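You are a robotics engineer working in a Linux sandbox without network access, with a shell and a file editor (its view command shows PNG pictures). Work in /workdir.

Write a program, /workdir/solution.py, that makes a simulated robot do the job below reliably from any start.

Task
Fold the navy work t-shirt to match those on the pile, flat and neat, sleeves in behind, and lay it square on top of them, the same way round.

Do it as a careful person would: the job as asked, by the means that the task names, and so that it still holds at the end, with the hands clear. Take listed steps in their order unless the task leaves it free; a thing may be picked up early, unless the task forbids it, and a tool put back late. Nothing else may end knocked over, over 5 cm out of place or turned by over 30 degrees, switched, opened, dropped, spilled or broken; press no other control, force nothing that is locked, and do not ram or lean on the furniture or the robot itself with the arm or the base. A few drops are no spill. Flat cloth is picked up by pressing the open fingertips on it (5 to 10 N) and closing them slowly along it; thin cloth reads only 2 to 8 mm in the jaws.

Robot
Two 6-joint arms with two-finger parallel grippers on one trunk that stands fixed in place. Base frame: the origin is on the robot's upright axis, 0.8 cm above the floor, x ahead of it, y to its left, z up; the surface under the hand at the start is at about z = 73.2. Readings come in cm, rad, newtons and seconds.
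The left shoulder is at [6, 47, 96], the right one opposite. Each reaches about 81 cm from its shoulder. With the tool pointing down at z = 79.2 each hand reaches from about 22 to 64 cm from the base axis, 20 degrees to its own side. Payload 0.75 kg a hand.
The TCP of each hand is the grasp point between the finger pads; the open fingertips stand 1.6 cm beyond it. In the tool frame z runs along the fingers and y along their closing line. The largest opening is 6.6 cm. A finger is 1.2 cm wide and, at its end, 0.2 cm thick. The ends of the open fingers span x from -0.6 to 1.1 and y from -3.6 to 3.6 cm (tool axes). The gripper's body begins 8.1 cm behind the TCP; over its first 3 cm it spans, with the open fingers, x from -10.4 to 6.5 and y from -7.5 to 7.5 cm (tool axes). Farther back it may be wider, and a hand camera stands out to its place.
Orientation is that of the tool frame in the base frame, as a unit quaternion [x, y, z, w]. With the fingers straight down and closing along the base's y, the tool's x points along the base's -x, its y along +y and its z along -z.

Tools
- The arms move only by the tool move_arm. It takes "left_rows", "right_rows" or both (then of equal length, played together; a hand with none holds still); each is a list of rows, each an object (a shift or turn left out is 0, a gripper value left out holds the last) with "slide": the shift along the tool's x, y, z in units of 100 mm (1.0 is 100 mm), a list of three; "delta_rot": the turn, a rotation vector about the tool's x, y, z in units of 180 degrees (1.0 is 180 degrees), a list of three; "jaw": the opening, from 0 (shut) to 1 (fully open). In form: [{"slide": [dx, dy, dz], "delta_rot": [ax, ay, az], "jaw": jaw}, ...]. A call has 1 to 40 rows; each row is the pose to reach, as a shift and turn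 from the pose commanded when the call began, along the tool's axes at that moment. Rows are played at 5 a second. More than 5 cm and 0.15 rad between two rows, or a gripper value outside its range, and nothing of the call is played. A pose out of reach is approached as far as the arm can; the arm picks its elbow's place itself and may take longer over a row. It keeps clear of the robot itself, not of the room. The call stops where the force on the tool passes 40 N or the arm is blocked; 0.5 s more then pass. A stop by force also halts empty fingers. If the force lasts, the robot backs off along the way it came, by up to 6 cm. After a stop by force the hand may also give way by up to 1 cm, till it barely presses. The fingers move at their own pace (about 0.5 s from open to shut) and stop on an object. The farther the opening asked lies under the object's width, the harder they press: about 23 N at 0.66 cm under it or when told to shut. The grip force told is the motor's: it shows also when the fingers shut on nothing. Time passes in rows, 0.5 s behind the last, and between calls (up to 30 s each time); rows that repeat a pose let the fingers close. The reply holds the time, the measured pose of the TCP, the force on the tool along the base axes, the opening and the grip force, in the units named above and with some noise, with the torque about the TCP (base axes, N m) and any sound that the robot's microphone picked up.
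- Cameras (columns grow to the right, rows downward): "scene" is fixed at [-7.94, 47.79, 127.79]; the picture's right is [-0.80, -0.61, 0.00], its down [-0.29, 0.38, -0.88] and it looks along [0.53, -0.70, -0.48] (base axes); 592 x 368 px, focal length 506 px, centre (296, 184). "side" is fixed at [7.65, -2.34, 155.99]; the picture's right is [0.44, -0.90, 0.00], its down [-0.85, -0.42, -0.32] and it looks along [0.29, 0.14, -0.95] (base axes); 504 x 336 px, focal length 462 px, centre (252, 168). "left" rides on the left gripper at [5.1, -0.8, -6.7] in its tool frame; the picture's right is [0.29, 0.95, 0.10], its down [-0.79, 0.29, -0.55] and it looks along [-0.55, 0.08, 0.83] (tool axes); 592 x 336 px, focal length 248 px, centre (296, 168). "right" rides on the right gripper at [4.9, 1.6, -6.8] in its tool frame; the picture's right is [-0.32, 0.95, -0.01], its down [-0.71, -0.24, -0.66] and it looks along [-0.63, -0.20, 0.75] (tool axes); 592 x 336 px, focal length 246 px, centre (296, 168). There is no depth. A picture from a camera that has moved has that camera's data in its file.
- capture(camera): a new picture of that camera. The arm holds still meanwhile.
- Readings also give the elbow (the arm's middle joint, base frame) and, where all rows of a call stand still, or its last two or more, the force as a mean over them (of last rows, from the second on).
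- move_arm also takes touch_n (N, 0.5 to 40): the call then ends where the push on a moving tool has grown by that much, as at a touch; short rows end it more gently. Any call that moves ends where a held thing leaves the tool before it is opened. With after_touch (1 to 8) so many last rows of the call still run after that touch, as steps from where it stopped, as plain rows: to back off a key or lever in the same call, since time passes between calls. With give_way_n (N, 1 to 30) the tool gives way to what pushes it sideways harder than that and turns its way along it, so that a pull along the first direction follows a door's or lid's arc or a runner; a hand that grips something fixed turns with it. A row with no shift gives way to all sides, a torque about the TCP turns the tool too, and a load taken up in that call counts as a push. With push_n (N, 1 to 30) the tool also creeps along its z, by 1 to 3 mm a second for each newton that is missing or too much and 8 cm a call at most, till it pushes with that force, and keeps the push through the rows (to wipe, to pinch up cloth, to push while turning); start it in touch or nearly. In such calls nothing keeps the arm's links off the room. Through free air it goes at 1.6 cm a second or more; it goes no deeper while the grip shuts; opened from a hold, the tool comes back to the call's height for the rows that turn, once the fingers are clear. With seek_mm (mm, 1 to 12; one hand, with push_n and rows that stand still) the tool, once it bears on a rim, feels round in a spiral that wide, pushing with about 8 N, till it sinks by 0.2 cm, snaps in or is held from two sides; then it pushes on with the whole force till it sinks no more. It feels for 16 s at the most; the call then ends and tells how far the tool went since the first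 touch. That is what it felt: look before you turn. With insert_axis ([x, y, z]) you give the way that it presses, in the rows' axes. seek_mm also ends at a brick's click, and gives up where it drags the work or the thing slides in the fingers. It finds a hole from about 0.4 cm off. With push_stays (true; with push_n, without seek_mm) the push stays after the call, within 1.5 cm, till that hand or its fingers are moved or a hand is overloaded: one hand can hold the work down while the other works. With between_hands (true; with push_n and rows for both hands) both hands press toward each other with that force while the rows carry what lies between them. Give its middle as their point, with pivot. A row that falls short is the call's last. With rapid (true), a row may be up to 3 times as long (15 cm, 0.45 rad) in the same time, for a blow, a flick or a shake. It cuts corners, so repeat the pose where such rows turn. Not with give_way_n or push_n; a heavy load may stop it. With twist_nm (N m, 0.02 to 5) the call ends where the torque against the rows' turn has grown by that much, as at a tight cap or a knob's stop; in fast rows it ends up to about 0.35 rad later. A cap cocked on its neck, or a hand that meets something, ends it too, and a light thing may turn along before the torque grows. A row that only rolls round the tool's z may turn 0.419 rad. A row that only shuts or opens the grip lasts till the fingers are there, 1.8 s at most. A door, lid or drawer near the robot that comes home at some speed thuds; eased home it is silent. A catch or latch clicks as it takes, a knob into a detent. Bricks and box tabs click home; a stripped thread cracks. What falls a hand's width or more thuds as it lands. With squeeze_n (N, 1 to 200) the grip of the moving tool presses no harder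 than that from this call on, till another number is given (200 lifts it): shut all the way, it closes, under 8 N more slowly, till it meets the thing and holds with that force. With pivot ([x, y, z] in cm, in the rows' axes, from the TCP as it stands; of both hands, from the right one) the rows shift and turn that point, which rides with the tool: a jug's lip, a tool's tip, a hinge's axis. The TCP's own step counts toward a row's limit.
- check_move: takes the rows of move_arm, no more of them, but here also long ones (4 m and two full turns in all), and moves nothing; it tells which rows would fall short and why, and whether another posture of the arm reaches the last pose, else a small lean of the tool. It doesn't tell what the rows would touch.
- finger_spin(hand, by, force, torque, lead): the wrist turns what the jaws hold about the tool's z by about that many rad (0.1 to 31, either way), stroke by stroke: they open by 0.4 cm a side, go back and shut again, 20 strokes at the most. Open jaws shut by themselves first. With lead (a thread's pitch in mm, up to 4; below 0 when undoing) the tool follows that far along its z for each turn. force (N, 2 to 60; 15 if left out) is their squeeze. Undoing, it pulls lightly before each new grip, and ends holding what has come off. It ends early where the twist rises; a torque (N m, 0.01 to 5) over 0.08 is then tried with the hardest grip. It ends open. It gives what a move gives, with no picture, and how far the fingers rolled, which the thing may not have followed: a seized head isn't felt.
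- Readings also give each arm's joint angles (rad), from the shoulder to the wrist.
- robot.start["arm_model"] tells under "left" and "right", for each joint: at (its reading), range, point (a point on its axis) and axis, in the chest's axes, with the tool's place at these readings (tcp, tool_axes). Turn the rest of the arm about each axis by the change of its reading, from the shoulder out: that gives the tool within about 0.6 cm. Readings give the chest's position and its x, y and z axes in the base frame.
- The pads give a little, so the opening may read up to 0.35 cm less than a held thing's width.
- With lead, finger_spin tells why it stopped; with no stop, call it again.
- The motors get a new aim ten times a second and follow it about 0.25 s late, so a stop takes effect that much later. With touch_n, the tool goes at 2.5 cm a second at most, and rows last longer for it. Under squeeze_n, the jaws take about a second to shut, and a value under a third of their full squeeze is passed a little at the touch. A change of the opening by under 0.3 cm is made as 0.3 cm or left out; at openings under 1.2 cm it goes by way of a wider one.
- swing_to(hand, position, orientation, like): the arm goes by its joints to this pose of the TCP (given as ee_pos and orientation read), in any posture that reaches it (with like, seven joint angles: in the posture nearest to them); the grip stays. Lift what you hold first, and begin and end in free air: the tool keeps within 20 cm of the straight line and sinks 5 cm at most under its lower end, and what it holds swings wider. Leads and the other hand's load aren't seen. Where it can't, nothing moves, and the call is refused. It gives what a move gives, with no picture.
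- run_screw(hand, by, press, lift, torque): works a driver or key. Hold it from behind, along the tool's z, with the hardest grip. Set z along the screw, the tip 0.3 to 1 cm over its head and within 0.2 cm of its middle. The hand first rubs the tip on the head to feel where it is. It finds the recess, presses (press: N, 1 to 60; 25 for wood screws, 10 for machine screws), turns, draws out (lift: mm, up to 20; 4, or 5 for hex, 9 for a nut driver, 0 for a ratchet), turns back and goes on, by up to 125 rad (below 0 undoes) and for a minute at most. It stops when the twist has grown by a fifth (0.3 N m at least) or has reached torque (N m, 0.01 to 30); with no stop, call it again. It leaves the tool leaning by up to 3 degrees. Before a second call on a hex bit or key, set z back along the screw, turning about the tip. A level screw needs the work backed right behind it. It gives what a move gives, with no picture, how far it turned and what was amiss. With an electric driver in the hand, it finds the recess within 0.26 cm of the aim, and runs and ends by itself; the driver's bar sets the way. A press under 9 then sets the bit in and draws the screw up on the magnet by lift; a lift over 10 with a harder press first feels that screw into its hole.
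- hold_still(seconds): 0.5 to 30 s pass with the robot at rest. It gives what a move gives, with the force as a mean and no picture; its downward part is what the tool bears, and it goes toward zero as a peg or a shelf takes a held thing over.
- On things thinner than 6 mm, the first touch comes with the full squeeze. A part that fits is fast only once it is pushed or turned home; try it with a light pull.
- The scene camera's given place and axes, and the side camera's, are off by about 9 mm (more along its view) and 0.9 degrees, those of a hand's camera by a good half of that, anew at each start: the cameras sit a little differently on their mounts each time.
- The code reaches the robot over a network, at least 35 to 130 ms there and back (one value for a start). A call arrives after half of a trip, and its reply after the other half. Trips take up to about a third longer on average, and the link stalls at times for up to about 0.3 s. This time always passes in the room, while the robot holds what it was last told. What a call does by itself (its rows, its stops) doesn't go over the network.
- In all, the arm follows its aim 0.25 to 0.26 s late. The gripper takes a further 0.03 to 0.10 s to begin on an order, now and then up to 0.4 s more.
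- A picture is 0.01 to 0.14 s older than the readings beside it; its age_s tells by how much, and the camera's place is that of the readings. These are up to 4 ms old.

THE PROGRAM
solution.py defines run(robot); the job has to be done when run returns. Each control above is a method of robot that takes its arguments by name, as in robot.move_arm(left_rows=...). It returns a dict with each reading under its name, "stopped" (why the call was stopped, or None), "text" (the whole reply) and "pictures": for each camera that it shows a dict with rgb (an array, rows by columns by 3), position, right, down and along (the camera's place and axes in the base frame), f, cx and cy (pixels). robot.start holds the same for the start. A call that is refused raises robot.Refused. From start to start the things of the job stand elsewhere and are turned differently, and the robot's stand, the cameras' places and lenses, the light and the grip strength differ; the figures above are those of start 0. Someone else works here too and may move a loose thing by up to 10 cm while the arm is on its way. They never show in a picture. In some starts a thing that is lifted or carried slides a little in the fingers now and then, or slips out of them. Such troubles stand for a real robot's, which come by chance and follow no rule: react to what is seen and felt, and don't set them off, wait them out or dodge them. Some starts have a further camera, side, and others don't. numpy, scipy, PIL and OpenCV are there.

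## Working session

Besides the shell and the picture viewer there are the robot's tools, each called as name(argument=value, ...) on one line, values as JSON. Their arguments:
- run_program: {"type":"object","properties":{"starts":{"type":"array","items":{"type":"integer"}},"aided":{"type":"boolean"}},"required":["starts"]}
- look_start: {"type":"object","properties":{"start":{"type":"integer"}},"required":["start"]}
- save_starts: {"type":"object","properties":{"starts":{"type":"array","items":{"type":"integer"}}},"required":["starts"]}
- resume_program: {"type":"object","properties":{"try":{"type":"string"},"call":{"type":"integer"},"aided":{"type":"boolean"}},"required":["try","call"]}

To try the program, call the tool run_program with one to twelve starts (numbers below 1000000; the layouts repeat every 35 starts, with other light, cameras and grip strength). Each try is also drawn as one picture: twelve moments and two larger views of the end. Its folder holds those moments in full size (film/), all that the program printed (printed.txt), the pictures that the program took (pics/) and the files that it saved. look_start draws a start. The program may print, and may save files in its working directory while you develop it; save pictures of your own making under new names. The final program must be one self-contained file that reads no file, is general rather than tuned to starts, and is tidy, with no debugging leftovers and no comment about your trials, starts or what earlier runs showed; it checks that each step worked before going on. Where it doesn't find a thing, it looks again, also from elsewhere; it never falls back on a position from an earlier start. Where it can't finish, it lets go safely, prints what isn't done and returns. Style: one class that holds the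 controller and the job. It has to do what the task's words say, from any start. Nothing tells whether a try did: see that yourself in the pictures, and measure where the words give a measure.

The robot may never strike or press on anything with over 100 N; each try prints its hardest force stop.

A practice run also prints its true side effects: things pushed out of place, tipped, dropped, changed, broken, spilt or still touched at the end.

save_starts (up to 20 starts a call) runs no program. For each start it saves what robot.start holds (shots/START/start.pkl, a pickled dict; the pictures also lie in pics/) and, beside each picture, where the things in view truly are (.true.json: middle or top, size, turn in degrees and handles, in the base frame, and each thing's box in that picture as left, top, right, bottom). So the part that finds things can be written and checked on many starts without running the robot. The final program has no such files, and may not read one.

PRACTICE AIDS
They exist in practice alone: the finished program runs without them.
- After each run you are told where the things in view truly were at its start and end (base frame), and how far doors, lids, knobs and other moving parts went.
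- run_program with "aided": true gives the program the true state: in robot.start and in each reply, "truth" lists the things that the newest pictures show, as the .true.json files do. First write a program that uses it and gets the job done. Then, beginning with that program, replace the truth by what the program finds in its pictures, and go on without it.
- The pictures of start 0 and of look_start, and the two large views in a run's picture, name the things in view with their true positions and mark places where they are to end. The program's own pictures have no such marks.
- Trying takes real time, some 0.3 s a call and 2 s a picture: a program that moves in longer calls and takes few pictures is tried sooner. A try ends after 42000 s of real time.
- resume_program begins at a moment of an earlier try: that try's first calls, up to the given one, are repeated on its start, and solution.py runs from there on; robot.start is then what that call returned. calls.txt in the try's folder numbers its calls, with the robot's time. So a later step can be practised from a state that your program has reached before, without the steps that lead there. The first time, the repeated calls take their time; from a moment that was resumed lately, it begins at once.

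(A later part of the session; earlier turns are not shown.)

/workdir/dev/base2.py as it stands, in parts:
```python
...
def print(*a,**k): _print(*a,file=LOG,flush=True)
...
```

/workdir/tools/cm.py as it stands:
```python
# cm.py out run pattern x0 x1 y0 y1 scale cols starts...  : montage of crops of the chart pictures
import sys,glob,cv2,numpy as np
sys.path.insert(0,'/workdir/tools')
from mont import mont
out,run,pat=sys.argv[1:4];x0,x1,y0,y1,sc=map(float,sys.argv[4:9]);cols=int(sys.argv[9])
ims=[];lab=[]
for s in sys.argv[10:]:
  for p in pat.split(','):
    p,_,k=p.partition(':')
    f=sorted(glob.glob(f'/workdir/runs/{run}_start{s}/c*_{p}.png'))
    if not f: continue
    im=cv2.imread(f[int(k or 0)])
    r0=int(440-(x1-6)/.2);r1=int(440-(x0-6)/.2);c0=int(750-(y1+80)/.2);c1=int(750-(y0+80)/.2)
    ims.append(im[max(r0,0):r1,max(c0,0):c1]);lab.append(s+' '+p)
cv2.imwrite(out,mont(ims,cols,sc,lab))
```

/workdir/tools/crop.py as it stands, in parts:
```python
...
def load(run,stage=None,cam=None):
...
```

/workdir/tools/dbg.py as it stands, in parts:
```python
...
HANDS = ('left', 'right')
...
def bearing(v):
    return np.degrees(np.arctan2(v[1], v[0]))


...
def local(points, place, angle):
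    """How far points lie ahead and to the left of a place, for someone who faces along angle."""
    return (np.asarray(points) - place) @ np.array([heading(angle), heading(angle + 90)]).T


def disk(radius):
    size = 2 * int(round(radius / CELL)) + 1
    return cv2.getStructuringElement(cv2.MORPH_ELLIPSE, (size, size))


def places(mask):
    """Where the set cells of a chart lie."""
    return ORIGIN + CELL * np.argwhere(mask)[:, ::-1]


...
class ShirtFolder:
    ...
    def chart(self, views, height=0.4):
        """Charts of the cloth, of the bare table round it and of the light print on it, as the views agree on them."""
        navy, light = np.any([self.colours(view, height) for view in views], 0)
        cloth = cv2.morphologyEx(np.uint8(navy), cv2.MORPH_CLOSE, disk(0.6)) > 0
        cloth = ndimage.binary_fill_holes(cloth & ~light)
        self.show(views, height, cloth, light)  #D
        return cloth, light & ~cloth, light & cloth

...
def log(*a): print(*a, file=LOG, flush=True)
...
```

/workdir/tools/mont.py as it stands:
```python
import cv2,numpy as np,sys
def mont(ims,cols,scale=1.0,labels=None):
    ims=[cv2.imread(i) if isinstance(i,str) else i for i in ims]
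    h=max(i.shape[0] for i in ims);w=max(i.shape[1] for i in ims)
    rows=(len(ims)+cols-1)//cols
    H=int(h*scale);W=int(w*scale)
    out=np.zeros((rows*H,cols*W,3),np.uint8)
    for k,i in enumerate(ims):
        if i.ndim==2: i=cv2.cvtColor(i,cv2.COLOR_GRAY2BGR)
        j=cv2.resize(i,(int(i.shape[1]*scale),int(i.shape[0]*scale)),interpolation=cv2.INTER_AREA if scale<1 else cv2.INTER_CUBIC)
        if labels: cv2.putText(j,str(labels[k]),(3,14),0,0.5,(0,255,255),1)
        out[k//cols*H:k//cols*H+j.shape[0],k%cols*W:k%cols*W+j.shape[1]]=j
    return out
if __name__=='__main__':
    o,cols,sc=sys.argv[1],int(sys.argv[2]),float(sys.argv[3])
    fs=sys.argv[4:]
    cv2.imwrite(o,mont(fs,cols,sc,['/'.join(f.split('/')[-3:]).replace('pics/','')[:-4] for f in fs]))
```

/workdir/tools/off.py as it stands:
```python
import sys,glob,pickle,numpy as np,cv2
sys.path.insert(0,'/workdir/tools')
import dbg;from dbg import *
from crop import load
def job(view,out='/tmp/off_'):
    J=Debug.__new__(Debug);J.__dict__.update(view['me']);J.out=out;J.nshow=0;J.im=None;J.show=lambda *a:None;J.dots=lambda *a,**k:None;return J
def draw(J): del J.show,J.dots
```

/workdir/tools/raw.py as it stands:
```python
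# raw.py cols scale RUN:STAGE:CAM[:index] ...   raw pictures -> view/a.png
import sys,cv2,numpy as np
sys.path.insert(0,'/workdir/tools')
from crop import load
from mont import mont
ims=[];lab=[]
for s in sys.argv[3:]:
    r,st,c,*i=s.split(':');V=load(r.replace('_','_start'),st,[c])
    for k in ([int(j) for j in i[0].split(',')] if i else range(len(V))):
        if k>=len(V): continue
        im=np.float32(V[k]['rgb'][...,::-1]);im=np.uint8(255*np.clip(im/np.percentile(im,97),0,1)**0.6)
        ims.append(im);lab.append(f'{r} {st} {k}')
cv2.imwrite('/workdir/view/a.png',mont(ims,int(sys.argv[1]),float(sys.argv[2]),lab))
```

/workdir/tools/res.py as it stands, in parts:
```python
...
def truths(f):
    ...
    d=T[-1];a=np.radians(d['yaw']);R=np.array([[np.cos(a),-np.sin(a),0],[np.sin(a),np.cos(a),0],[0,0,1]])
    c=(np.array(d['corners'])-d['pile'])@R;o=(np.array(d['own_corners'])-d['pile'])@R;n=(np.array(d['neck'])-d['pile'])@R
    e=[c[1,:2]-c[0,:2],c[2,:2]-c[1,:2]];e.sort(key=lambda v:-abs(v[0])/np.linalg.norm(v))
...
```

```bash
cd /workdir; cp -r src old/src_027; python3 tools/edges.py 027; for s in 21 2 7 23 26 0 4 6 8 11 12 13; do echo "== $s $(grep -E "PINCH (half|sides)|^span|^shoulder: tip" runs/027_start$s/log.txt | sed -E "s/array//g;s/'(left|right)': //g;s/([0-9]\.[0-9][0-9])[0-9]+/\1/g;s/PINCH //" | tr '\n' ';' | cut -c1-420)"; done; python3 tools/pk.py 5 $(for s in 21 2 7 23 0 4 6 8 12 13; do echo 027_$s:check:right:0; done); tail -7 runs/027_start26/log.txt | cut -c1-250; tail -8 runs/027_start11/log.txt | cut -c1-250; grep "^pile \[" runs/027_start11/log.txt
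```

```text
      left(col mid fold)  right(col mid fold) bottom(l r) tips(l r) print x y a | believed pile - true
   0  14.5  14.9  13.7 -14.1 -13.9   nan -19.9 -17.8  16.1  16.2  -2.3   0.3   3.7  -1.4   0.4   2.8 sweep:1.5,taut2:1,high:1,flat:1,d:32,sin:4.5
   2  13.4  14.4  14.7 -14.3 -14.5 -15.0 -16.6 -16.4  19.8  18.3  -1.3   1.7  -5.2   0.1   0.1  -1.6 sweep:1.5,taut2:1,high:1,flat:1,d:32.5,sin:3.9
   4  16.1  15.8  14.7 -14.2 -13.9   nan -18.7 -17.6  16.4  17.6  -0.8   1.1   2.6  -0.4   0.7   1.5 sweep:1.5,taut2:1.6,high:2,flat:0,d:32.5,sin:3.9
   6  14.8  16.6  17.5 -16.2 -16.0   nan -16.7 -19.3  17.9  17.9   0.7   2.5  -4.2   0.3   1.6  -5.3 sweep:1.5,taut2:1.6,high:2,flat:1,d:32,sin:4.5
   7  15.8  16.6  17.6 -15.0   nan   nan -16.5 -17.4  19.4  18.9   2.3   1.9  -8.1   0.4   1.2  -4.0 sweep:1.5,taut2:1.6,high:2,flat:0,d:32,sin:4.5
   8  14.8  14.5  13.8 -15.0 -15.0 -15.0 -18.9 -17.7  16.5  16.9  -1.0  -0.5   1.4  -0.6  -0.0   0.7 sweep:1.5,taut2:1,high:1,flat:0,d:32,sin:4.5
  12  14.4  14.3  13.2 -15.0 -15.2 -14.9 -18.5 -17.1  17.7  18.2   0.8   0.4   0.2   0.2  -0.4  -0.2 sweep:1.5,taut2:1.6,high:2,flat:0,d:32,sin:4.5
  13  15.2  15.5  14.2 -14.1   nan   nan -20.9 -18.3  17.3  18.1  -0.7   0.9  -2.0   0.2   0.5   0.7 sweep:1.5,taut2:1.6,high:2,flat:1,d:32.5,sin:3.9
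  21  13.7  13.8  12.2 -15.1 -14.9 -14.7 -17.1 -16.8  18.2  18.0   0.2   0.4   0.9  -0.4  -0.2  -0.3 sweep:1.5,taut2:1,high:1,flat:0,d:32,sin:4.5
  23  14.9  14.7  13.7 -14.9 -15.1 -15.1 -17.9 -17.1  17.4  18.1  -1.0  -0.1  -4.2  -0.3   0.1   1.1 sweep:1.5,taut2:1.6,high:2,flat:1,d:32.5,sin:3.9
mean  14.8  14.8  14.0 -14.9 -14.9 -15.0 -18.2 -17.5  17.6  18.0  -0.8   0.7  -0.9  -0.1   0.2   0.2
 std   0.8   0.9   1.7   0.6   0.7   0.1   1.4   0.8   1.2   0.7   1.3   0.9   3.7   0.5   0.6   2.4
== 21 half 0 {0.42, 0.33};shoulder: tip [31.82  2.94] axis 10.8 [38.53 12.07];span 24.48 23.91 axis 17.82;sides 0 {0.66, 0.6};
== 2 half 0 {0.39, 0.34};shoulder: tip [30.62  5.05] axis 12.9 [36.44 14.16];span 26.28 25.19 axis 20.56;sides 0 {0.62, 0.62};
== 7 half 0 {0.37, 0.3};shoulder: tip [30.03  3.21] axis 12.3 [36.51 12.45];span 27.40 26.10 axis 20.60;sides 0 {0.67, 0.59};
== 23 half 0 {0.35, 0.32};shoulder: tip [30.48  5.06] axis 8.9 [36.9  13.81];span 26.17 24.94 axis 15.86;sides 0 {0.66, 0.63};
== 26 half 0 {0.32, 0.25};shoulder: tip [31.01  4.56] axis 11.2 [37.07 13.63];
== 0 half 0 {0.39, 0.36};shoulder: tip [31.15  4.49] axis 14.8 [37.33 13.62];span 25.11 24.55 axis 20.91;sides 0 {0.49, 0.68};
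== 4 half 0 {0.32, 0.34};shoulder: tip [30.98  4.56] axis 11.5 [36.99 13.61];span 26.15 24.49 axis 23.91;sides 0 {0.58, 0.79};
== 6 half 0 {0.33, 0.36};shoulder: tip [29.01  4.4 ] axis 11.9 [35.59 13.42];span 28.36 27.15 axis 17.21;sides 0 {0.63, 0.51};
== 8 half 0 {0.36, 0.32};shoulder: tip [31.04  3.75] axis 13.4 [37.32 13.2 ];span 25.28 24.62 axis 13.89;sides 0 {0.61, 0.61};
== 11 half 0 {0.31, 0.37};shoulder: tip [30.91  3.36] axis 14.7 [36.45 12.61];span 26.75 26.30 axis 21.72;
== 12 half 0 {0.32, 0.41};shoulder: tip [29.98  4.35] axis 13.2 [36.32 13.68];span 27.55 25.57 axis 29.99;sides 0 {0.68, 0.68};
== 13 half 0 {0.3, 0.33};shoulder: tip [29.43  3.77] axis 13.3 [35.12 13.14];span 27.51 26.75 axis 14.18;sides 0 {0.62, 0.47};
[ 779 t=93.2 #66] | l [37.5 11.7 0.5] e=[-0.2 0.2 0.4] ln=0 F=[-4 5 16] w=0.0
stroke (array([ 41.7, -41.4]), np.float64(0.0)) (array([ 48.1 , -21.86]), np.float64(-54.362972029426444)) [ 27.1  -46.62] [ 35.35 -13.03]
[ 833 t=95.7 #67] | r [ 27. -46.6 5.6] e=[-0.1 0. -0.1] ln=0 F=[2 0 1] w=1.34
[ 861 t=96.9 #68] | r [ 27.1 -46.6 3.9] e=[-0. 0.1 0. ] ln=0 F=[1 2 2] w=1.34
[ 879 t=97.6 #69] | r [ 27.2 -46.6 3.7] e=[0. 0. 0.4] ln=0 F=[-7 -1 35] w=1.34
[ 904 t=98.7 #70] stopped in row 2 (right hand): the force on the tool passed its limit at 48 N (the readings are from after the stop); the commanded pose is now the measured one | r [ 27.6 -46.2 3.8] e=[ -7.9 -34.1 0.6] ln=0 F=[3 4 6] w=1.3
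TROUBLE a move ended early (stopped in row 2 (right hand): the force on the tool passed its limit at 48 N (the readings are from after the stop); the commanded pose is now the measured one)
span 26.753484113465287 26.304443970360687 axis 21.728725577447598
[ 1295 t=133.6 #89] | l [56.1 22.3 14.9] e=[-0.8 -0. -1.1] ln=0 F=[-7 3 -1] w=6.6
[ 1302 t=136.3 #90] | l [60.1 22.8 0.8] e=[-0.8 0.5 -1.2] ln=4 F=[-9 4 2] w=6.6 | r [36.4 12. 1.5] e=[-0. -0.6 -1.1] ln=37 F=[2 1 2] w=6.6
[ 1322 t=137.6 #91] | l [61.4 22.2 0.5] e=[-0. 0.1 0.3] ln=4 F=[-8 3 4] w=6.6 | r [36.8 12.8 1.1] e=[ 0.3 -0.2 0.3] ln=37 F=[-2 -6 10] w=6.6
[ 1336 t=138.4 #92] | l [61.6 22.1 0.4] e=[0.1 0.1 0.6] ln=4 F=[-6 2 4] w=6.6
[ 1350 t=139.2 #93] | l [61.6 22.1 0.2] e=[0.2 0.1 1. ] ln=4 F=[-10 4 6] w=6.6
[ 1367 t=140.1 #94] | l [61.6 22.1 0.2] e=[0.2 0.1 1.3] ln=4 F=[-9 4 6] w=6.6
TROUBLE a move ended early (left hand out of reach, approached as far as the arm can)
pile [ 49.85 -17.15] -34.1 fit 1.05
pile [ 47.8  -22.92] -52.9 fit 1.22
```

View /workdir/view/a.png

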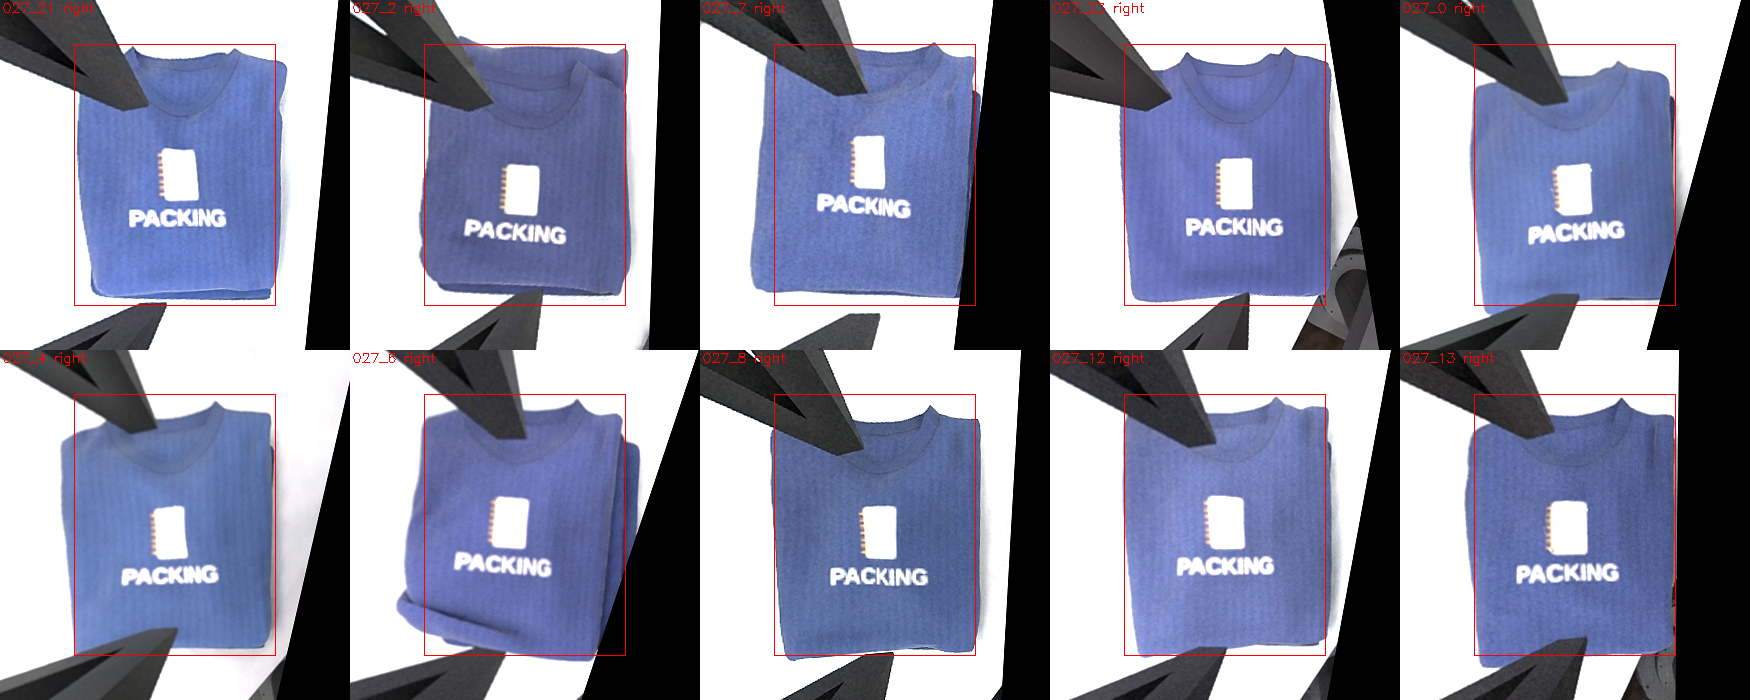

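```bash
cd /workdir && for r in 027_start6 027_start7 027_start0 027_start2 027_start4 026_start23 026_start2; do echo "$r: $(sed -n '/=== fetch/,/=== return/p' runs/$r/log.txt | grep -E '^pile \[|^truth' | sed -E 's/^truth.*pile/T/' | tr '\n' ';')"; done; grep ^waist runs/027_start*/log.txt | cut -c15-90 | paste - -; python3 tools/cm.py view/b.png 027 half:0,sides:0,sides:2 15 80 -35 42 0.62 6 2 6 7 21 0 13
```

```text
027_start6: pile [ 47.33 -21.19] -49.3 fit 1.00;T [48.4, -21.7, 77.5] -51.0;T [48.4, -21.7, 77.5] -51.0;T [48.4, -21.7, 77.5] -51.0;T [46.0, -22.2, 77.5] -44.0;
027_start7: pile [ 44.02 -21.99] -73.7 fit 0.90;T [42.6, -22.4, 77.0] -71.0;pile [ 49.31 -21.88] -59.0 fit 1.02;T [48.3, -22.3, 77.0] -57.0;T [48.3, -22.3, 77.0] -57.0;T [48.3, -22.3, 77.0] -57.0;T [48.1, -22.3, 77.0] -55.0;
027_start0: pile [ 48.53 -18.42] -36.5 fit 1.08;T [49.5, -19.0, 76.1] -37.0;pile [ 47.19 -22.69] -51.2 fit 1.13;T [47.7, -24.0, 76.1] -54.0;T [47.7, -24.0, 76.1] -54.0;T [47.7, -24.0, 76.1] -54.0;T [47.7, -24.0, 76.1] -54.0;
027_start2: pile [ 44.83 -24.08] -66.6 fit 1.05;T [44.7, -24.0, 77.5] -65.0;T [44.7, -24.0, 77.5] -65.0;T [44.7, -24.0, 77.5] -65.0;T [44.7, -24.0, 77.5] -65.0;
027_start4: pile [ 50.73 -16.18] -27.9 fit 1.05;T [50.9, -16.2, 77.0] -26.0;pile [ 47.82 -21.76] -54.5 fit 1.07;T [47.5, -22.5, 77.0] -56.0;T [47.5, -22.5, 77.0] -56.0;T [47.5, -22.5, 77.0] -56.0;T [47.5, -22.5, 77.0] -56.0;
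026_start23: pile [ 48.3  -23.19] -57.4 fit 1.05;T [47.8, -23.8, 77.5] -54.0;T [47.8, -23.8, 77.5] -54.0;T [47.8, -23.8, 77.5] -54.0;T [47.7, -23.8, 77.5] -54.0;
026_start2: pile [ 43.45 -23.82] -71.8 fit 1.08;T [43.3, -24.0, 77.5] -70.0;T [43.3, -24.0, 77.5] -70.0;T [43.3, -24.0, 77.5] -70.0;T [43.3, -24.0, 77.5] -70.0;
0/log.txt:waist left hem 0.9 +-0.2 side -0.2 +-0.1 [42.63 27.4 ]	0/log.txt:waist right hem 0.4 +-0.1 side 1.0 +-0.1 [ 38.44 -15.27]
11/log.txt:waist left hem 2.8 +-0.1 side 0.1 +-0.2 [44.08 27.55]	11/log.txt:waist right hem 0.8 +-0.0 side -0.1 +-0.2 [ 38.37 -14.19]
12/log.txt:waist left hem -0.8 +-0.1 side -1.6 +-0.2 [40.88 26.14]	12/log.txt:waist right hem -0.1 +-0.1 side 2.0 +-0.1 [ 37.83 -16.26]
13/log.txt:waist left hem 1.0 +-0.0 side -2.1 +-0.5 [43.59 25.7 ]	13/log.txt:waist right hem 0.9 +-0.1 side 1.7 +-0.1 [ 39.84 -15.8 ]
2/log.txt:waist left hem 0.0 +-0.1 side -1.2 +-0.5 [41.2  26.52]	2/log.txt:waist right hem -0.9 +-0.2 side 1.4 +-0.1 [ 36.59 -15.53]
21/log.txt:waist left hem 0.2 +-0.1 side -1.6 +-0.8 [41.89 26.06]	21/log.txt:waist right hem 0.7 +-0.1 side 2.3 +-0.1 [ 38.59 -16.61]
23/log.txt:waist left hem -0.1 +-0.1 side -1.1 +-0.1 [42.59 26.72]	23/log.txt:waist right hem -0.8 +-0.1 side 1.5 +-0.1 [ 38.2  -15.59]
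26/log.txt:waist left hem 1.2 +-0.1 side -0.7 +-0.2 [42.45 26.87]	26/log.txt:waist right hem 1.0 +-0.1 side 0.8 +-0.1 [ 38.53 -15.14]
4/log.txt:waist left hem -0.5 +-0.2 side -0.9 +-0.1 [42.2  26.86]	4/log.txt:waist right hem -0.4 +-0.2 side 1.5 +-0.1 [ 38.6  -15.68]
6/log.txt:waist left hem 0.3 +-0.2 side -1.1 +-0.4 [42.02 26.5 ]	6/log.txt:waist right hem 0.8 +-0.1 side 1.0 +-0.1 [ 38.82 -15.37]
7/log.txt:waist left hem 1.5 +-0.0 side -1.8 +-0.2 [43.09 25.79]	7/log.txt:waist right hem 0.2 +-0.1 side 1.7 +-0.1 [ 38.17 -15.96]
8/log.txt:waist left hem 0.8 +-0.1 side -1.4 +-0.3 [42.46 26.18]	8/log.txt:waist right hem 0.7 +-0.1 side 1.5 +-0.1 [ 38.68 -15.83]
```

View /workdir/view/b.png

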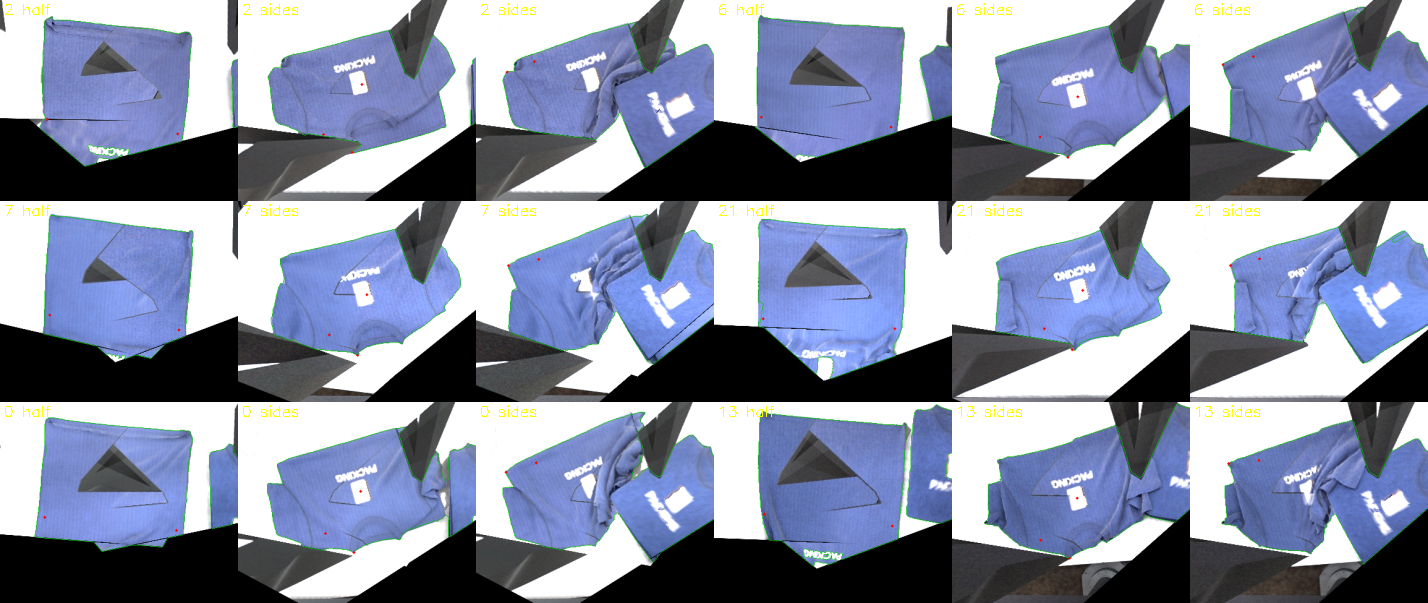

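```bash
cd /workdir && for s in 6 7 12 21; do sed -n '/PINCH sides/,/=== check/p' runs/027_start$s/log.txt | grep -v "truth\|===" | cut -c1-190; done; python3 - <<'EOF'
import glob,re,numpy as np
np.set_printoptions(precision=1,suppress=True,sign=' ')
R=[]
for f in sorted(glob.glob('/workdir/runs/02[567]_start*/log.txt'),key=lambda f:int(f.split('start')[1][:-8])):
    L=open(f).read().split('=== check')[0].splitlines();e=[]
    for i,l in enumerate(L):
        if l.startswith('pile '):
            n=[float(x) for x in re.findall(r'-?\d+\.\d*',l.replace('float64',''))][:3]
            t=next((m for m in L[i:] if m.startswith('truth')),None)
            if not t: continue
            t=[float(x) for x in re.findall(r'-?\d+\.\d*',t.split('pile')[-1])];a=np.radians(t[3]);d=np.array(n[:2])-t[:2]
            e.append([d@[np.cos(a),np.sin(a)],d@[-np.sin(a),np.cos(a)],n[2]-t[3]])
    if len(e)>1: R.append(e[0]+e[-1]);print(f[14:-8].replace('start','').ljust(7),np.array(R[-1]),end='\n' if len(R)%3==0 else ' | ')
R=np.array(R);print();print(R.mean(0),R.std(0));print(np.corrcoef(R.T)[:3,3:])
EOF
```

```text
PINCH sides 0 {'left': 0.63, 'right': 0.51}
[ 1345 t=126.4 #84] | l [ 29.2 -16.4 56. ] e=[ 1.9 -0.2 -2.6] ln=88 F=[ 1 2 -4] w=0.6 | r [ 47.3 -37.5 57.5] e=[ 0.2 1.8 -1. ] ln=44 F=[0 6 4] w=0.51
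[ 1482 t=133.2 #87] | l [ 32.8 -12.3 7.8] e=[ 0.4 0.7 -1.2] ln=20 F=[0 6 0] w=0.54 | r [ 50.4 -33.6 7.4] e=[-0.7 1. -1.6] ln=0 F=[ 4 4 -2] w=0.48
[ 1517 t=134.6 #88] | l [ 28.9 -17.1 6.1] e=[ 1.3 0.7 -0.7] ln=26 F=[ 3 -1 2] w=0.54 | r [ 46.6 -38.4 5.7] e=[-0.7 1.2 -1.1] ln=0 F=[3 5 0] w=0.51
[ 1563 t=136.6 #91] | l [ 25.9 -17.5 11.6] e=[-0.1 0.6 -3.2] ln=30 F=[ 3 -9 -1] w=2.94 | r [ 45.9 -41.1 13.1] e=[-0.7 0.1 -1.7] ln=0 F=[ 1 0 -3] w=3.0
PINCH sides 0 {'left': 0.67, 'right': 0.59}
[ 1546 t=140.3 #92] | l [ 31.6 -14.5 56.3] e=[ 1.2 -0.4 -2.3] ln=84 F=[ 1 3 -5] w=0.52 | r [ 45.9 -37.5 57.6] e=[ 0.2 1.9 -1. ] ln=42 F=[-1 6 4] w=0.52
[ 1686 t=147.5 #95] | l [ 34.7 -12.3 8. ] e=[ 0.3 0.6 -1.1] ln=22 F=[0 2 1] w=0.52 | r [ 47.9 -35.8 7.7] e=[-0.7 0.7 -1.3] ln=0 F=[ 2 4 -2] w=0.52
[ 1717 t=148.7 #96] | l [ 31.7 -15.1 6.3] e=[ 1. 0.5 -0.6] ln=24 F=[ 3 -2 3] w=0.52 | r [ 45.3 -38.3 5.9] e=[-0.6 1. -1. ] ln=0 F=[ 4 4 -1] w=0.52
[ 1758 t=150.6 #99] | l [ 28.9 -15. 11.5] e=[-0.1 0.8 -3.3] ln=26 F=[ 2 -3 -2] w=2.92 | r [ 44. -40.6 13.2] e=[-0.9 0. -1.6] ln=0 F=[ 0 0 -2] w=3.03
PINCH sides 0 {'left': 0.68, 'right': 0.68}
[ 1445 t=135.6 #88] | l [ 28.8 -16.6 56.8] e=[ 1.2 -0.3 -1.9] ln=90 F=[ 3 2 -3] w=0.62 | r [ 45.7 -38.6 57.7] e=[ 0.3 1.5 -1. ] ln=44 F=[0 6 4] w=0.65
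[ 1579 t=142.9 #91] | l [ 31.7 -14.1 7.9] e=[ 0.3 0.5 -1.3] ln=22 F=[-2 6 1] w=0.62 | r [ 47.2 -36.1 7.6] e=[-0.8 0.7 -1.6] ln=0 F=[ 2 3 -1] w=0.65
[ 1611 t=144.1 #92] | l [ 28.9 -17.2 6.3] e=[ 1. 0.5 -0.7] ln=26 F=[2 0 2] w=0.62 | r [ 44.9 -39.1 5.8] e=[-0.8 0.9 -1.2] ln=0 F=[2 4 0] w=0.65
[ 1660 t=146.1 #95] | l [ 26.3 -17.6 11.9] e=[-0.1 0.3 -3. ] ln=30 F=[ 3 -9 0] w=2.94 | r [ 43.9 -41.4 13.2] e=[-1. 0.1 -1.8] ln=0 F=[ 0 0 -2] w=2.97
PINCH sides 0 {'left': 0.66, 'right': 0.6}
[ 1684 t=142.9 #93] | l [ 31.1 -17.1 56.4] e=[ 0.6 -0.4 -2.2] ln=90 F=[-1 5 -5] w=0.51 | r [ 44.8 -37.2 57.3] e=[ 0.5 0.9 -1.3] ln=38 F=[1 2 0] w=0.57
[ 1825 t=150.1 #96] | l [ 34.2 -14.2 7.8] e=[ 0.1 0.7 -1.4] ln=26 F=[-2 6 2] w=0.48 | r [ 46.9 -35.4 7.9] e=[-0.5 0.2 -1.2] ln=0 F=[ 5 3 -2] w=0.57
[ 1846 t=151.1 #97] | l [ 31.1 -17.2 6. ] e=[ 0.4 0.6 -1. ] ln=30 F=[1 1 1] w=0.51 | r [ 44.2 -37.5 6.1] e=[-0.3 0.3 -0.9] ln=0 F=[5 3 0] w=0.57
[ 1941 t=157.6 #100] | l [ 29.2 -17.5 12. ] e=[ 0.2 0.5 -3. ] ln=32 F=[ 4 -9 -1] w=3.0 | r [ 43. -39.3 13.5] e=[-0.7 -0.1 -1.4] ln=0 F=[ 0 -1 -2] w=2.97
027_0   [-0.9  0.2  0.  -1.4  0.4  2.8] | 025_1   [-1.  -0.5 -1.7 -0.6 -0.1  2.7] | 026_1   [-0.6 -0.7 -1.2 -0.3  0.5  1.6]
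026_2   [-0.2 -0.2 -0.5 -0.1  0.2 -1.8] | 027_2   [-0.  -0.3 -1.   0.1  0.1 -1.6] | 026_3   [-0.8 -0.7  0.2 -0.7 -0.3 -0.7]
025_3   [-0.8 -0.4 -1.8 -0.5  0.6  0.8] | 027_4   [-0.  -0.2  0.1 -0.4  0.7  1.5] | 025_5   [-1.  -0.1 -1.7 -0.9 -0.4 -0.6]
026_5   [-1.1 -0.2 -1.1 -0.9 -0.9 -1.4] | 027_6   [-1.3 -0.2 -1.7 -1.1 -0.5  1.7] | 026_7   [-0.3  0.5 -1.4 -0.1  0.8 -0.9]
027_7   [-0.3  0.3 -1.8  0.2  1.1 -2. ] | 025_7   [-0.2  0.4 -1.5  0.   1.2 -2.7] | 027_8   [-0.3 -0.1  0.5 -0.6 -0.   0.7]
026_9   [-0.1 -0.4 -0.4 -0.2  0.1  2.3] | 025_9   [-0.3 -0.4  0.7 -0.5  0.4  2.6] | 025_10  [-0.6  0.1 -0.2 -0.8  0.6  1. ]
026_10  [-0.6 -0.3  1.6 -0.7  0.5  1.6] | 027_11  [-0.6  0.1 -0.6 -0.9 -0.1 -0.9] | 027_12  [-0.9 -1.2 -0.6  0.2 -0.4 -0.2]
027_13  [ 0.2 -0.8 -1.3  0.2  0.5  0.7] | 026_21  [-0.9 -0.3  0.6 -0.6 -0.3  0.7] | 027_21  [-0.6  0.1 -0.8 -0.4 -0.2 -0.3]
025_21  [-0.7 -0.3  0.3 -0.6  0.1  0.8] | 026_23  [-0.5  0.8 -1.7 -0.2  0.8 -3.4] | 025_23  [-0.4  0.8 -1.6 -0.3 -0.1  0.9]
027_23  [-0.4  0.6 -1.7 -0.3  0.1  1.1] | 025_26  [ 0.   0.  -1.  -0.2  0.3 -1.3] | 026_26  [-0.  -0.3 -1.   0.1  0.7 -0.5]
026_28  [-0.9 -0.6  0.1 -0.3 -0.8 -0.1] | 025_28  [-0.3 -0.2 -0.5 -0.6 -0.3  0.9] | 025_30  [-1.5 -0.5 -0.5 -1.  -0.8  1.7]
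026_30  [-1.3  0.  -1.6 -0.9 -0.4  0.1] | 
[-0.6 -0.1 -0.7 -0.4  0.1  0.2] [ 0.4  0.4  0.9  0.4  0.5  1.5]
[[ 0.7  0.6 -0.2]
 [-0.   0.4 -0.3]
 [-0.2 -0.1  0.4]]
```

```bash
cd /workdir && python3 tools/cm.py view/b.png 027 fetch:-1 20 76 -52 8 1.0 5 0 2 4 6 7 8 12 13 21 23; python3 tools/raw.py 2 1 027_2:half:left 027_2:half:right 026_5:half:left 026_5:half:right
```

```text
(no output)
```

View /workdir/view/b.png

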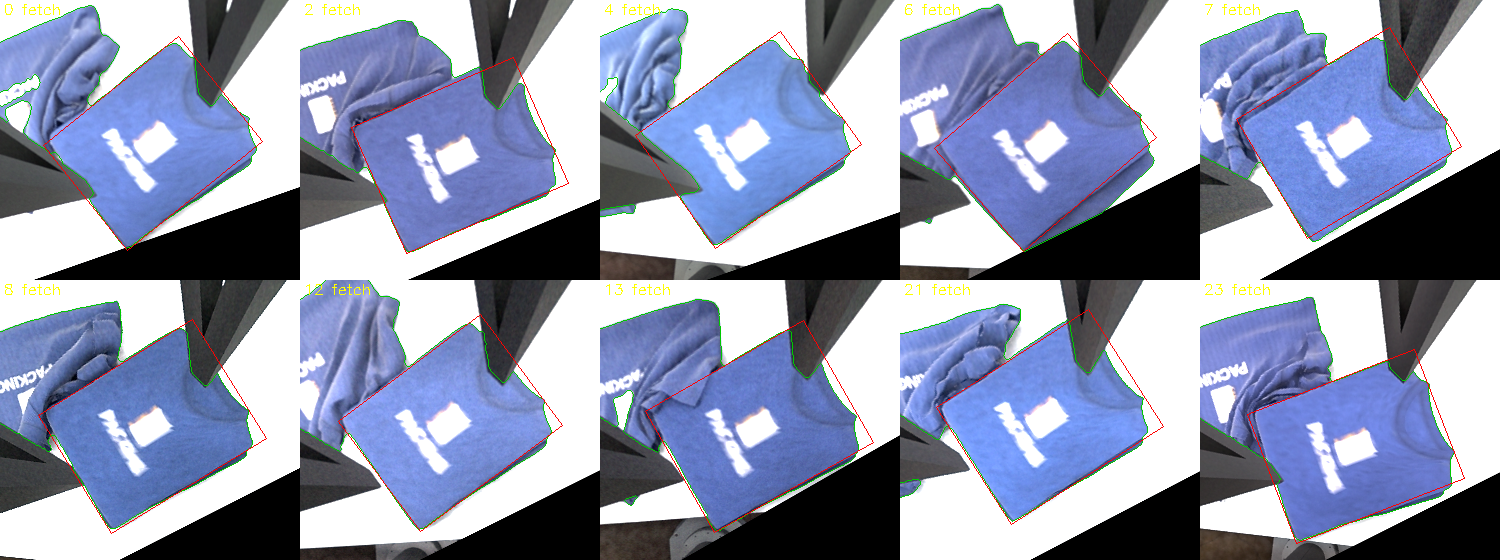

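View /workdir/view/a.png

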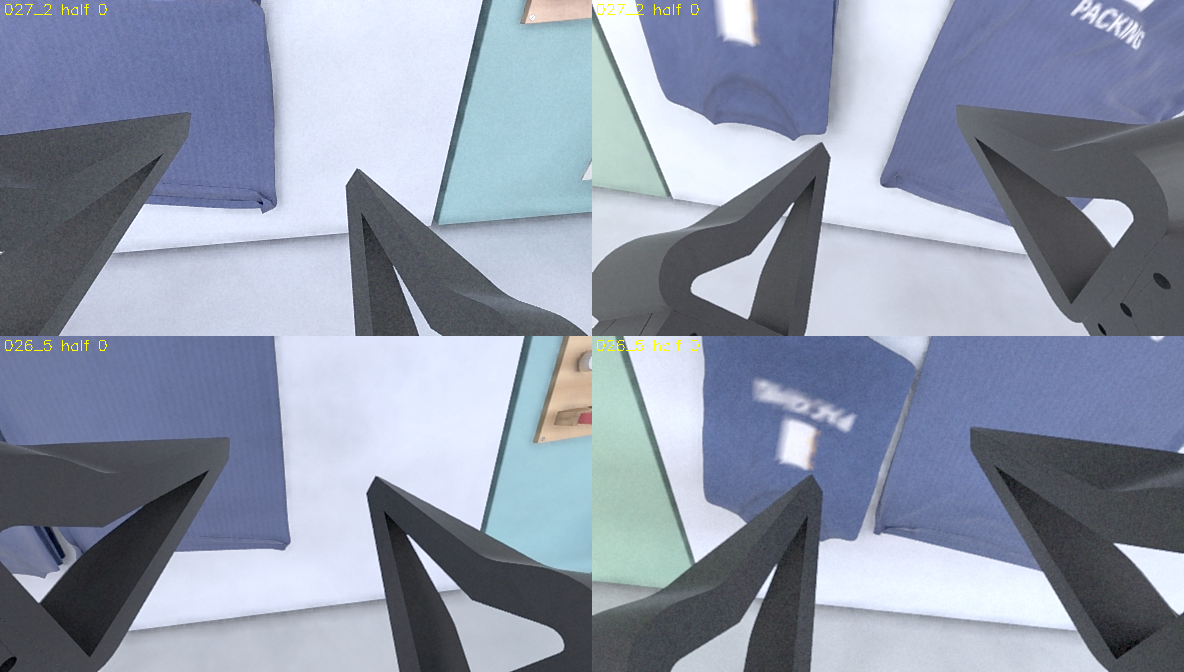

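```bash
cd /workdir; sed -n '/=== fetch/,/=== sides/p' runs/027_start6/log.txt | sed 's/array//g;s/np.float64//g' | cut -c1-170; ls runs/027_start6/film runs/027_start6/pics | head -80 | tr '\n' ' '; python3 tools/raw.py 3 0.8 027_6:sides:right 027_6:fetch:right 027_6:sides:scene 027_6:check:right:0
```

```text
=== fetch t=88.0 real=714 #65
[ 715 t=90.0 #66] | r [ 36.2 -21.9 26.9] e=[ 0.2 0.1 -1.1] ln=0 F=[4 3 0] w=6.6
[ 718 t=92.4 #67] | l [36. 11.7 1.6] e=[-0. 0.3 -0.4] ln=0 F=[ 0 -1 1] w=0.0
[ 740 t=93.5 #68] | l [36.2 11.6 0.4] e=[0.1 0.4 0.2] ln=0 F=[-3 5 14] w=0.0
stroke (([ 47.95, -41.15]), (11.309974670410156)) (([ 49.38, -19.59]), (-44.35510011179248)) [ 35.15 -48.89] [ 35.77 -13.39]
[ 792 t=96.0 #69] | r [ 35. -48.8 5.3] e=[-0.1 0.1 -0.2] ln=0 F=[1 0 0] w=1.32
[ 818 t=97.1 #70] | r [ 35.2 -48.9 3.7] e=[-0.1 0.1 -0. ] ln=0 F=[-1 -1 12] w=1.32
[ 909 t=100.5 #71] | r [ 36.2 -13.5 3.6] e=[ 0.4 -1.1 -0.1] ln=0 F=[-2 -7 11] w=1.26
[ 946 t=101.9 #72] | r [ 35.3 -13.1 11.9] e=[-0.5 -0.7 -2.1] ln=0 F=[ 0 0 -2] w=1.32
[ 998 t=103.9 #73] | r [ 36.8 -21.1 35.2] e=[-0.3 -0. -0.8] ln=10 F=[-5 -3 -3] w=6.6
pile [ 47.33 -21.19] -49.3 fit 1.00
truth pile [48.4, -21.7, 77.5] -51.0
[ 1039 t=105.8 #75] | l [35.5 12.1 10. ] e=[-0.6 0.7 -2. ] ln=0 F=[ 0 -1 -3] w=0.0
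=== sides t=105.8 real=1039 #75
runs/027_start6/film: 00_0s.png 01_15s.png 02_27s.png 03_45s.png 04_59s.png 05_79s.png 06_92s.png 07_115s.png 08_126s.png 09_143s.png 10_153s.png 11_171s.png  runs/027_start6/pics: 000_left.json 000_left.png 000_right.json 000_right.png 000_scene.json 000_scene.png 000_side.json 000_side.png 002_left.json 002_left.png 004_right.json 004_right.png 005_scene.json 005_scene.png 006_side.json 006_side.png 008_left.json 008_left.png 010_left.json 010_left.png 012_left.json 012_left.png 015_left.json 015_left.png 017_left.json 017_left.png 019_left.json 019_left.png 021_right.json 021_right.png 024_right.json 024_right.png 026_right.json 026_right.png 028_right.json 028_right.png 030_right.json 030_right.png 033_right.json 033_right.png 049_left.json 049_left.png 050_right.json 050_right.png 062_left.json 062_left.png 063_right.json 063_right.png 064_side.json 064_side.png 070_scene.json 070_scene.png 075_left.json 075_left.png 076_right.json 076_right.png 077_side.json 077_side.png 088_right.json 088_right.png 092_left.json 092_left.png 093_right.json 093_right.png 094_side.json 
```

View /workdir/view/a.png

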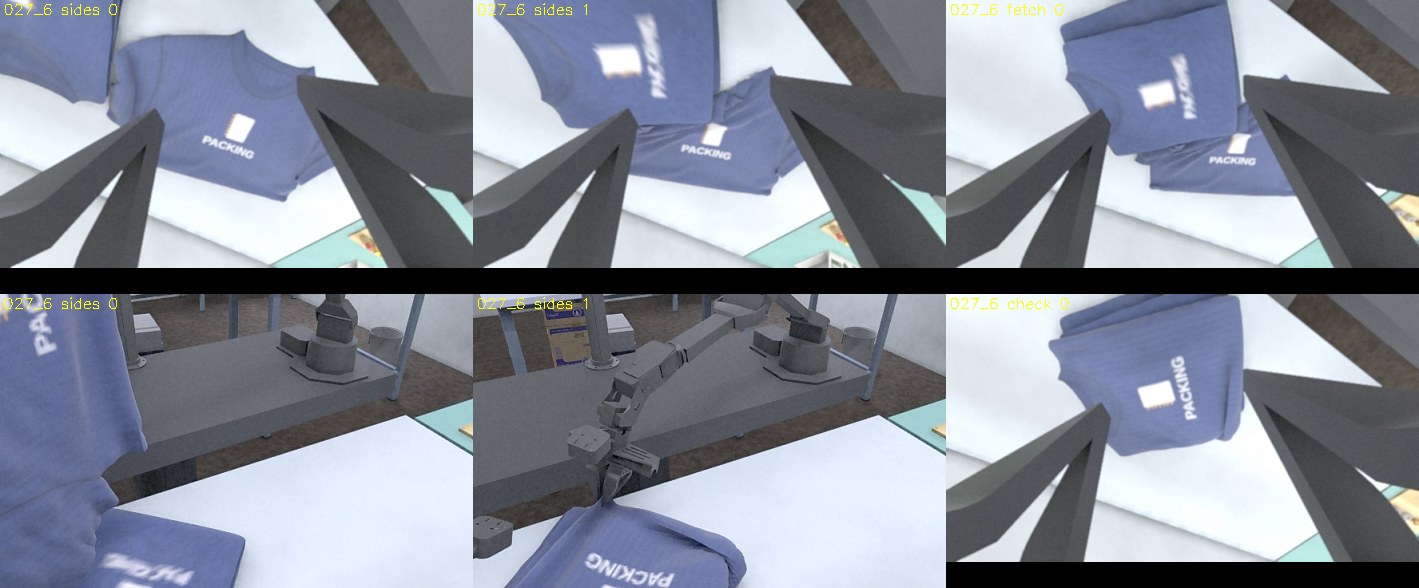

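```bash
cd /workdir && cat > /tmp/t.py <<'EOF'
import sys,re,ast; sys.path.insert(0,'/workdir/tools')
from off import *
from res import truths
import dbg; dbg.log=lambda *a: None
for r in ('026','027'):
  for d in sorted(glob.glob(f'/workdir/runs/{r}_start*'),key=lambda d:int(d.split('start')[1])):
    n=d.split('/')[-1];L=open(d+'/log.txt').read();var_=ast.literal_eval(L.splitlines()[0][4:]);dd=var_.get('d',33)
    V=load(n,'half',HANDS)[:2];J=job(V[0])
    ends=[np.array([float(x) for x in m.split()]) for m in re.findall(r'waist \w+ .*\[(.*)\]',L)]
    mid=np.mean(ends,0);ax=bearing(ends[0]-ends[1])-90
    cloth,bare,marks=J.chart(V)
    body=cv2.morphologyEx(np.uint8(cloth),cv2.MORPH_CLOSE,disk(3))>0
    p=local(places((bare|marks)&body),mid,ax);p=p[(abs(p[:,1])<9)&(p[:,0]<-3)&(p[:,0]>-18)]
    txt=-np.percentile(p[:,0],95) if len(p)>30 else np.nan
    T=[t for s,t in truths(d+'/log.txt') if s=='sides'][0]
    end=np.array([float(x) for x in re.search(r'fold end \[(.*?)\]',L)[1].split()]);tip=np.array([float(x) for x in re.search(r'shoulder: tip \[(.*?)\]',L)[1].split()])
    pr=np.array([float(x) for x in re.search(r'shoulder: print \[(.*?)\]',L)[1].split()])
    oc=np.array(T['own_corners'])[:2,:2];a=14.5
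    f=lambda q:-local(q,end,a)[0]
    print(n.replace('start','').ljust(7),'d',dd,'text %.1f sum %.1f'%(txt,txt+dd),'| hem l %.1f r %.1f (-d: %.1f %.1f)'%(f(oc[1]),f(oc[0]),f(oc[1])-dd,f(oc[0])-dd),'tip %.1f neck %.1f print %.1f'%(f(tip),f(T['neck'][:2]),f(pr)),'tip+d %.1f'%(f(tip)+dd))
EOF
python3 /tmp/t.py
```

```text
026_1   d 33 text 9.6 sum 42.6 | hem l 28.1 r 26.2 (-d: -4.9 -6.8) tip 32.9 neck 31.7 print 13.2 tip+d 65.9
026_2   d 33 text 9.0 sum 42.0 | hem l 25.3 r 28.9 (-d: -7.7 -4.1) tip 31.0 neck 29.7 print 12.7 tip+d 64.0
026_3   d 33 text 8.5 sum 41.5 | hem l 29.1 r 27.4 (-d: -3.9 -5.6) tip 33.6 neck 31.8 print 14.8 tip+d 66.6
026_5   d 33 text nan sum nan | hem l 25.4 r 27.8 (-d: -7.6 -5.2) tip 33.6 neck 31.8 print 14.3 tip+d 66.6
026_7   d 33 text 9.4 sum 42.4 | hem l 26.7 r 22.7 (-d: -6.3 -10.3) tip 33.6 neck 32.1 print 16.5 tip+d 66.6
026_9   d 33 text 10.0 sum 43.0 | hem l 22.9 r 30.1 (-d: -10.1 -2.9) tip 32.3 neck 32.0 print 14.9 tip+d 65.3
026_10  d 33 text nan sum nan | hem l 27.2 r 27.4 (-d: -5.8 -5.6) tip 34.2 neck 33.1 print 15.6 tip+d 67.2
026_21  d 33 text 8.7 sum 41.7 | hem l 28.2 r 27.7 (-d: -4.8 -5.3) tip 31.6 neck 30.1 print 13.8 tip+d 64.6
026_23  d 33 text 9.9 sum 42.9 | hem l 26.1 r 23.9 (-d: -6.9 -9.1) tip 31.0 neck 29.0 print 13.3 tip+d 64.0
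026_26  d 33 text 9.3 sum 42.3 | hem l 29.2 r 27.1 (-d: -3.8 -5.9) tip 33.0 neck 32.7 print 15.2 tip+d 66.0
026_28  d 33 text nan sum nan | hem l 26.3 r 27.7 (-d: -6.7 -5.3) tip 33.6 neck 31.6 print 14.4 tip+d 66.6
026_30  d 33 text 9.8 sum 42.8 | hem l 30.5 r 28.8 (-d: -2.5 -4.2) tip 34.0 neck 32.4 print 15.6 tip+d 67.0
027_0   d 32 text nan sum nan | hem l 27.7 r 30.0 (-d: -4.3 -2.0) tip 33.9 neck 32.5 print 15.2 tip+d 65.9
027_2   d 32.5 text 7.0 sum 39.5 | hem l 28.5 r 30.8 (-d: -4.0 -1.7) tip 30.6 neck 25.8 print 10.0 tip+d 63.1
027_4   d 32.5 text 9.8 sum 42.3 | hem l 30.8 r 29.9 (-d: -1.7 -2.6) tip 34.3 neck 34.1 print 16.1 tip+d 66.8
027_6   d 32 text nan sum nan | hem l 26.9 r 28.0 (-d: -5.1 -4.0) tip 37.1 neck 35.3 print 18.9 tip+d 69.1
027_7   d 32 text 10.5 sum 42.5 | hem l 27.5 r 29.9 (-d: -4.5 -2.1) tip 36.5 neck 35.1 print 18.2 tip+d 68.5
027_8   d 32 text 9.8 sum 41.8 | hem l 29.5 r 29.3 (-d: -2.5 -2.7) tip 34.4 neck 33.0 print 16.4 tip+d 66.4
027_11  d 32.5 text 10.2 sum 42.7 | hem l 28.2 r 30.1 (-d: -4.3 -2.4) tip 35.1 neck 32.6 print 16.9 tip+d 67.6
027_12  d 32 text nan sum nan | hem l 31.0 r 26.8 (-d: -1.0 -5.2) tip 36.3 neck 34.9 print 18.0 tip+d 68.3
027_13  d 32.5 text 10.4 sum 42.9 | hem l 28.4 r 29.5 (-d: -4.1 -3.0) tip 36.4 neck 35.5 print 18.3 tip+d 68.9
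027_21  d 32 text 9.0 sum 41.0 | hem l 29.1 r 29.4 (-d: -2.9 -2.6) tip 33.3 neck 31.6 print 15.5 tip+d 65.3
027_23  d 32.5 text 10.1 sum 42.6 | hem l 31.3 r 29.8 (-d: -1.2 -2.7) tip 34.6 neck 33.0 print 15.6 tip+d 67.1
027_26  d 32.5 text 9.6 sum 42.1 | hem l 29.8 r 29.6 (-d: -2.7 -2.9) tip 34.3 neck 33.9 print 17.3 tip+d 66.8
```

```bash
cd /workdir && tail -6 runs/023_start5/log.txt | cut -c1-330; grep -l -i "slip\|left the\|leaves" runs/*/log.txt runs/*/printed.txt 2>/dev/null | head; python3 - <<'EOF'
import pickle
for s in (0,35):
    d=pickle.load(open(f'/workdir/shots/{s}/start.pkl','rb'));print([k for k in d if k!='text'])
EOF
ls runs | wc -l
```

```text
[ 47 t=40.4 #42] | l [36.9 29.5 2.2] e=[0.2 0.3 0.2] ln=0 F=[0 0 0] w=3.99 | r [32.9 0.9 1.6] e=[ 0.2 -0.1 -0.4] ln=0 F=[1 1 0] w=3.99
[ 64 t=41.6 #43] | l [36.7 29.3 0.2] e=[0.2 0.3 0.1] ln=0 F=[1 2 5] w=3.99 | r [32.9 0.9 0.1] e=[ 0.4 -0.2 -0. ] ln=0 F=[ 0 -1 6] w=3.99
[ 162 t=47.8 #44] | l [36.1 29.5 2.3] e=[-0.4 0.5 -0.9] ln=0 F=[ 2 -1 -3] w=0.23 | r [32.4 0.2 0.9] e=[-0.1 -0.8 -2.2] ln=0 F=[ 4 6 -2] w=0.27
PINCH spread 0 {'left': 0.23, 'right': 0.27}
[ 244 t=53.5 #45] stopped in row 22 (right hand): the held thing left the tool; the commanded pose is now the measured one | l [21.2 19.9 70.7] e=[ 2.2 -0.1 -1.3] ln=66 F=[ 0 2 -6] w=0.23 | r [ 27.7 -23.3 70.7] e=[ 2.5 0.7 -1.3] ln=66 F=[3 1 5] w=0.04
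TROUBLE a move ended early (stopped in row 22 (right hand): the held thing left the tool; the commanded pose is now the measured one)
runs/021_start10/log.txt
runs/021_start23/log.txt
runs/021_start3/log.txt
runs/021_start5/log.txt
runs/021_start7/log.txt
runs/023_start5/log.txt
runs/021_start23/printed.txt
runs/021_start5/printed.txt
runs/021_start7/printed.txt
runs/023_start5/printed.txt
['stopped', 'time_s', 'left_ee_pos', 'left_orientation', 'left_force', 'left_ft_torque', 'left_gripper_width', 'left_grip_force', 'left_joint angles', 'left_elbow', 'right_ee_pos', 'right_orientation', 'right_force', 'right_ft_torque', 'right_gripper_width', 'right_grip_force', 'right_joint angles', 'right_elbow', 'chest position', 'chest axes', 'pictures', 'arm_model']
['stopped', 'time_s', 'left_ee_pos', 'left_orientation', 'left_force', 'left_ft_torque', 'left_gripper_width', 'left_grip_force', 'left_joint angles', 'left_elbow', 'right_ee_pos', 'right_orientation', 'right_force', 'right_ft_torque', 'right_gripper_width', 'right_grip_force', 'right_joint angles', 'right_elbow', 'chest position', 'chest axes', 'pictures', 'arm_model']
168
```

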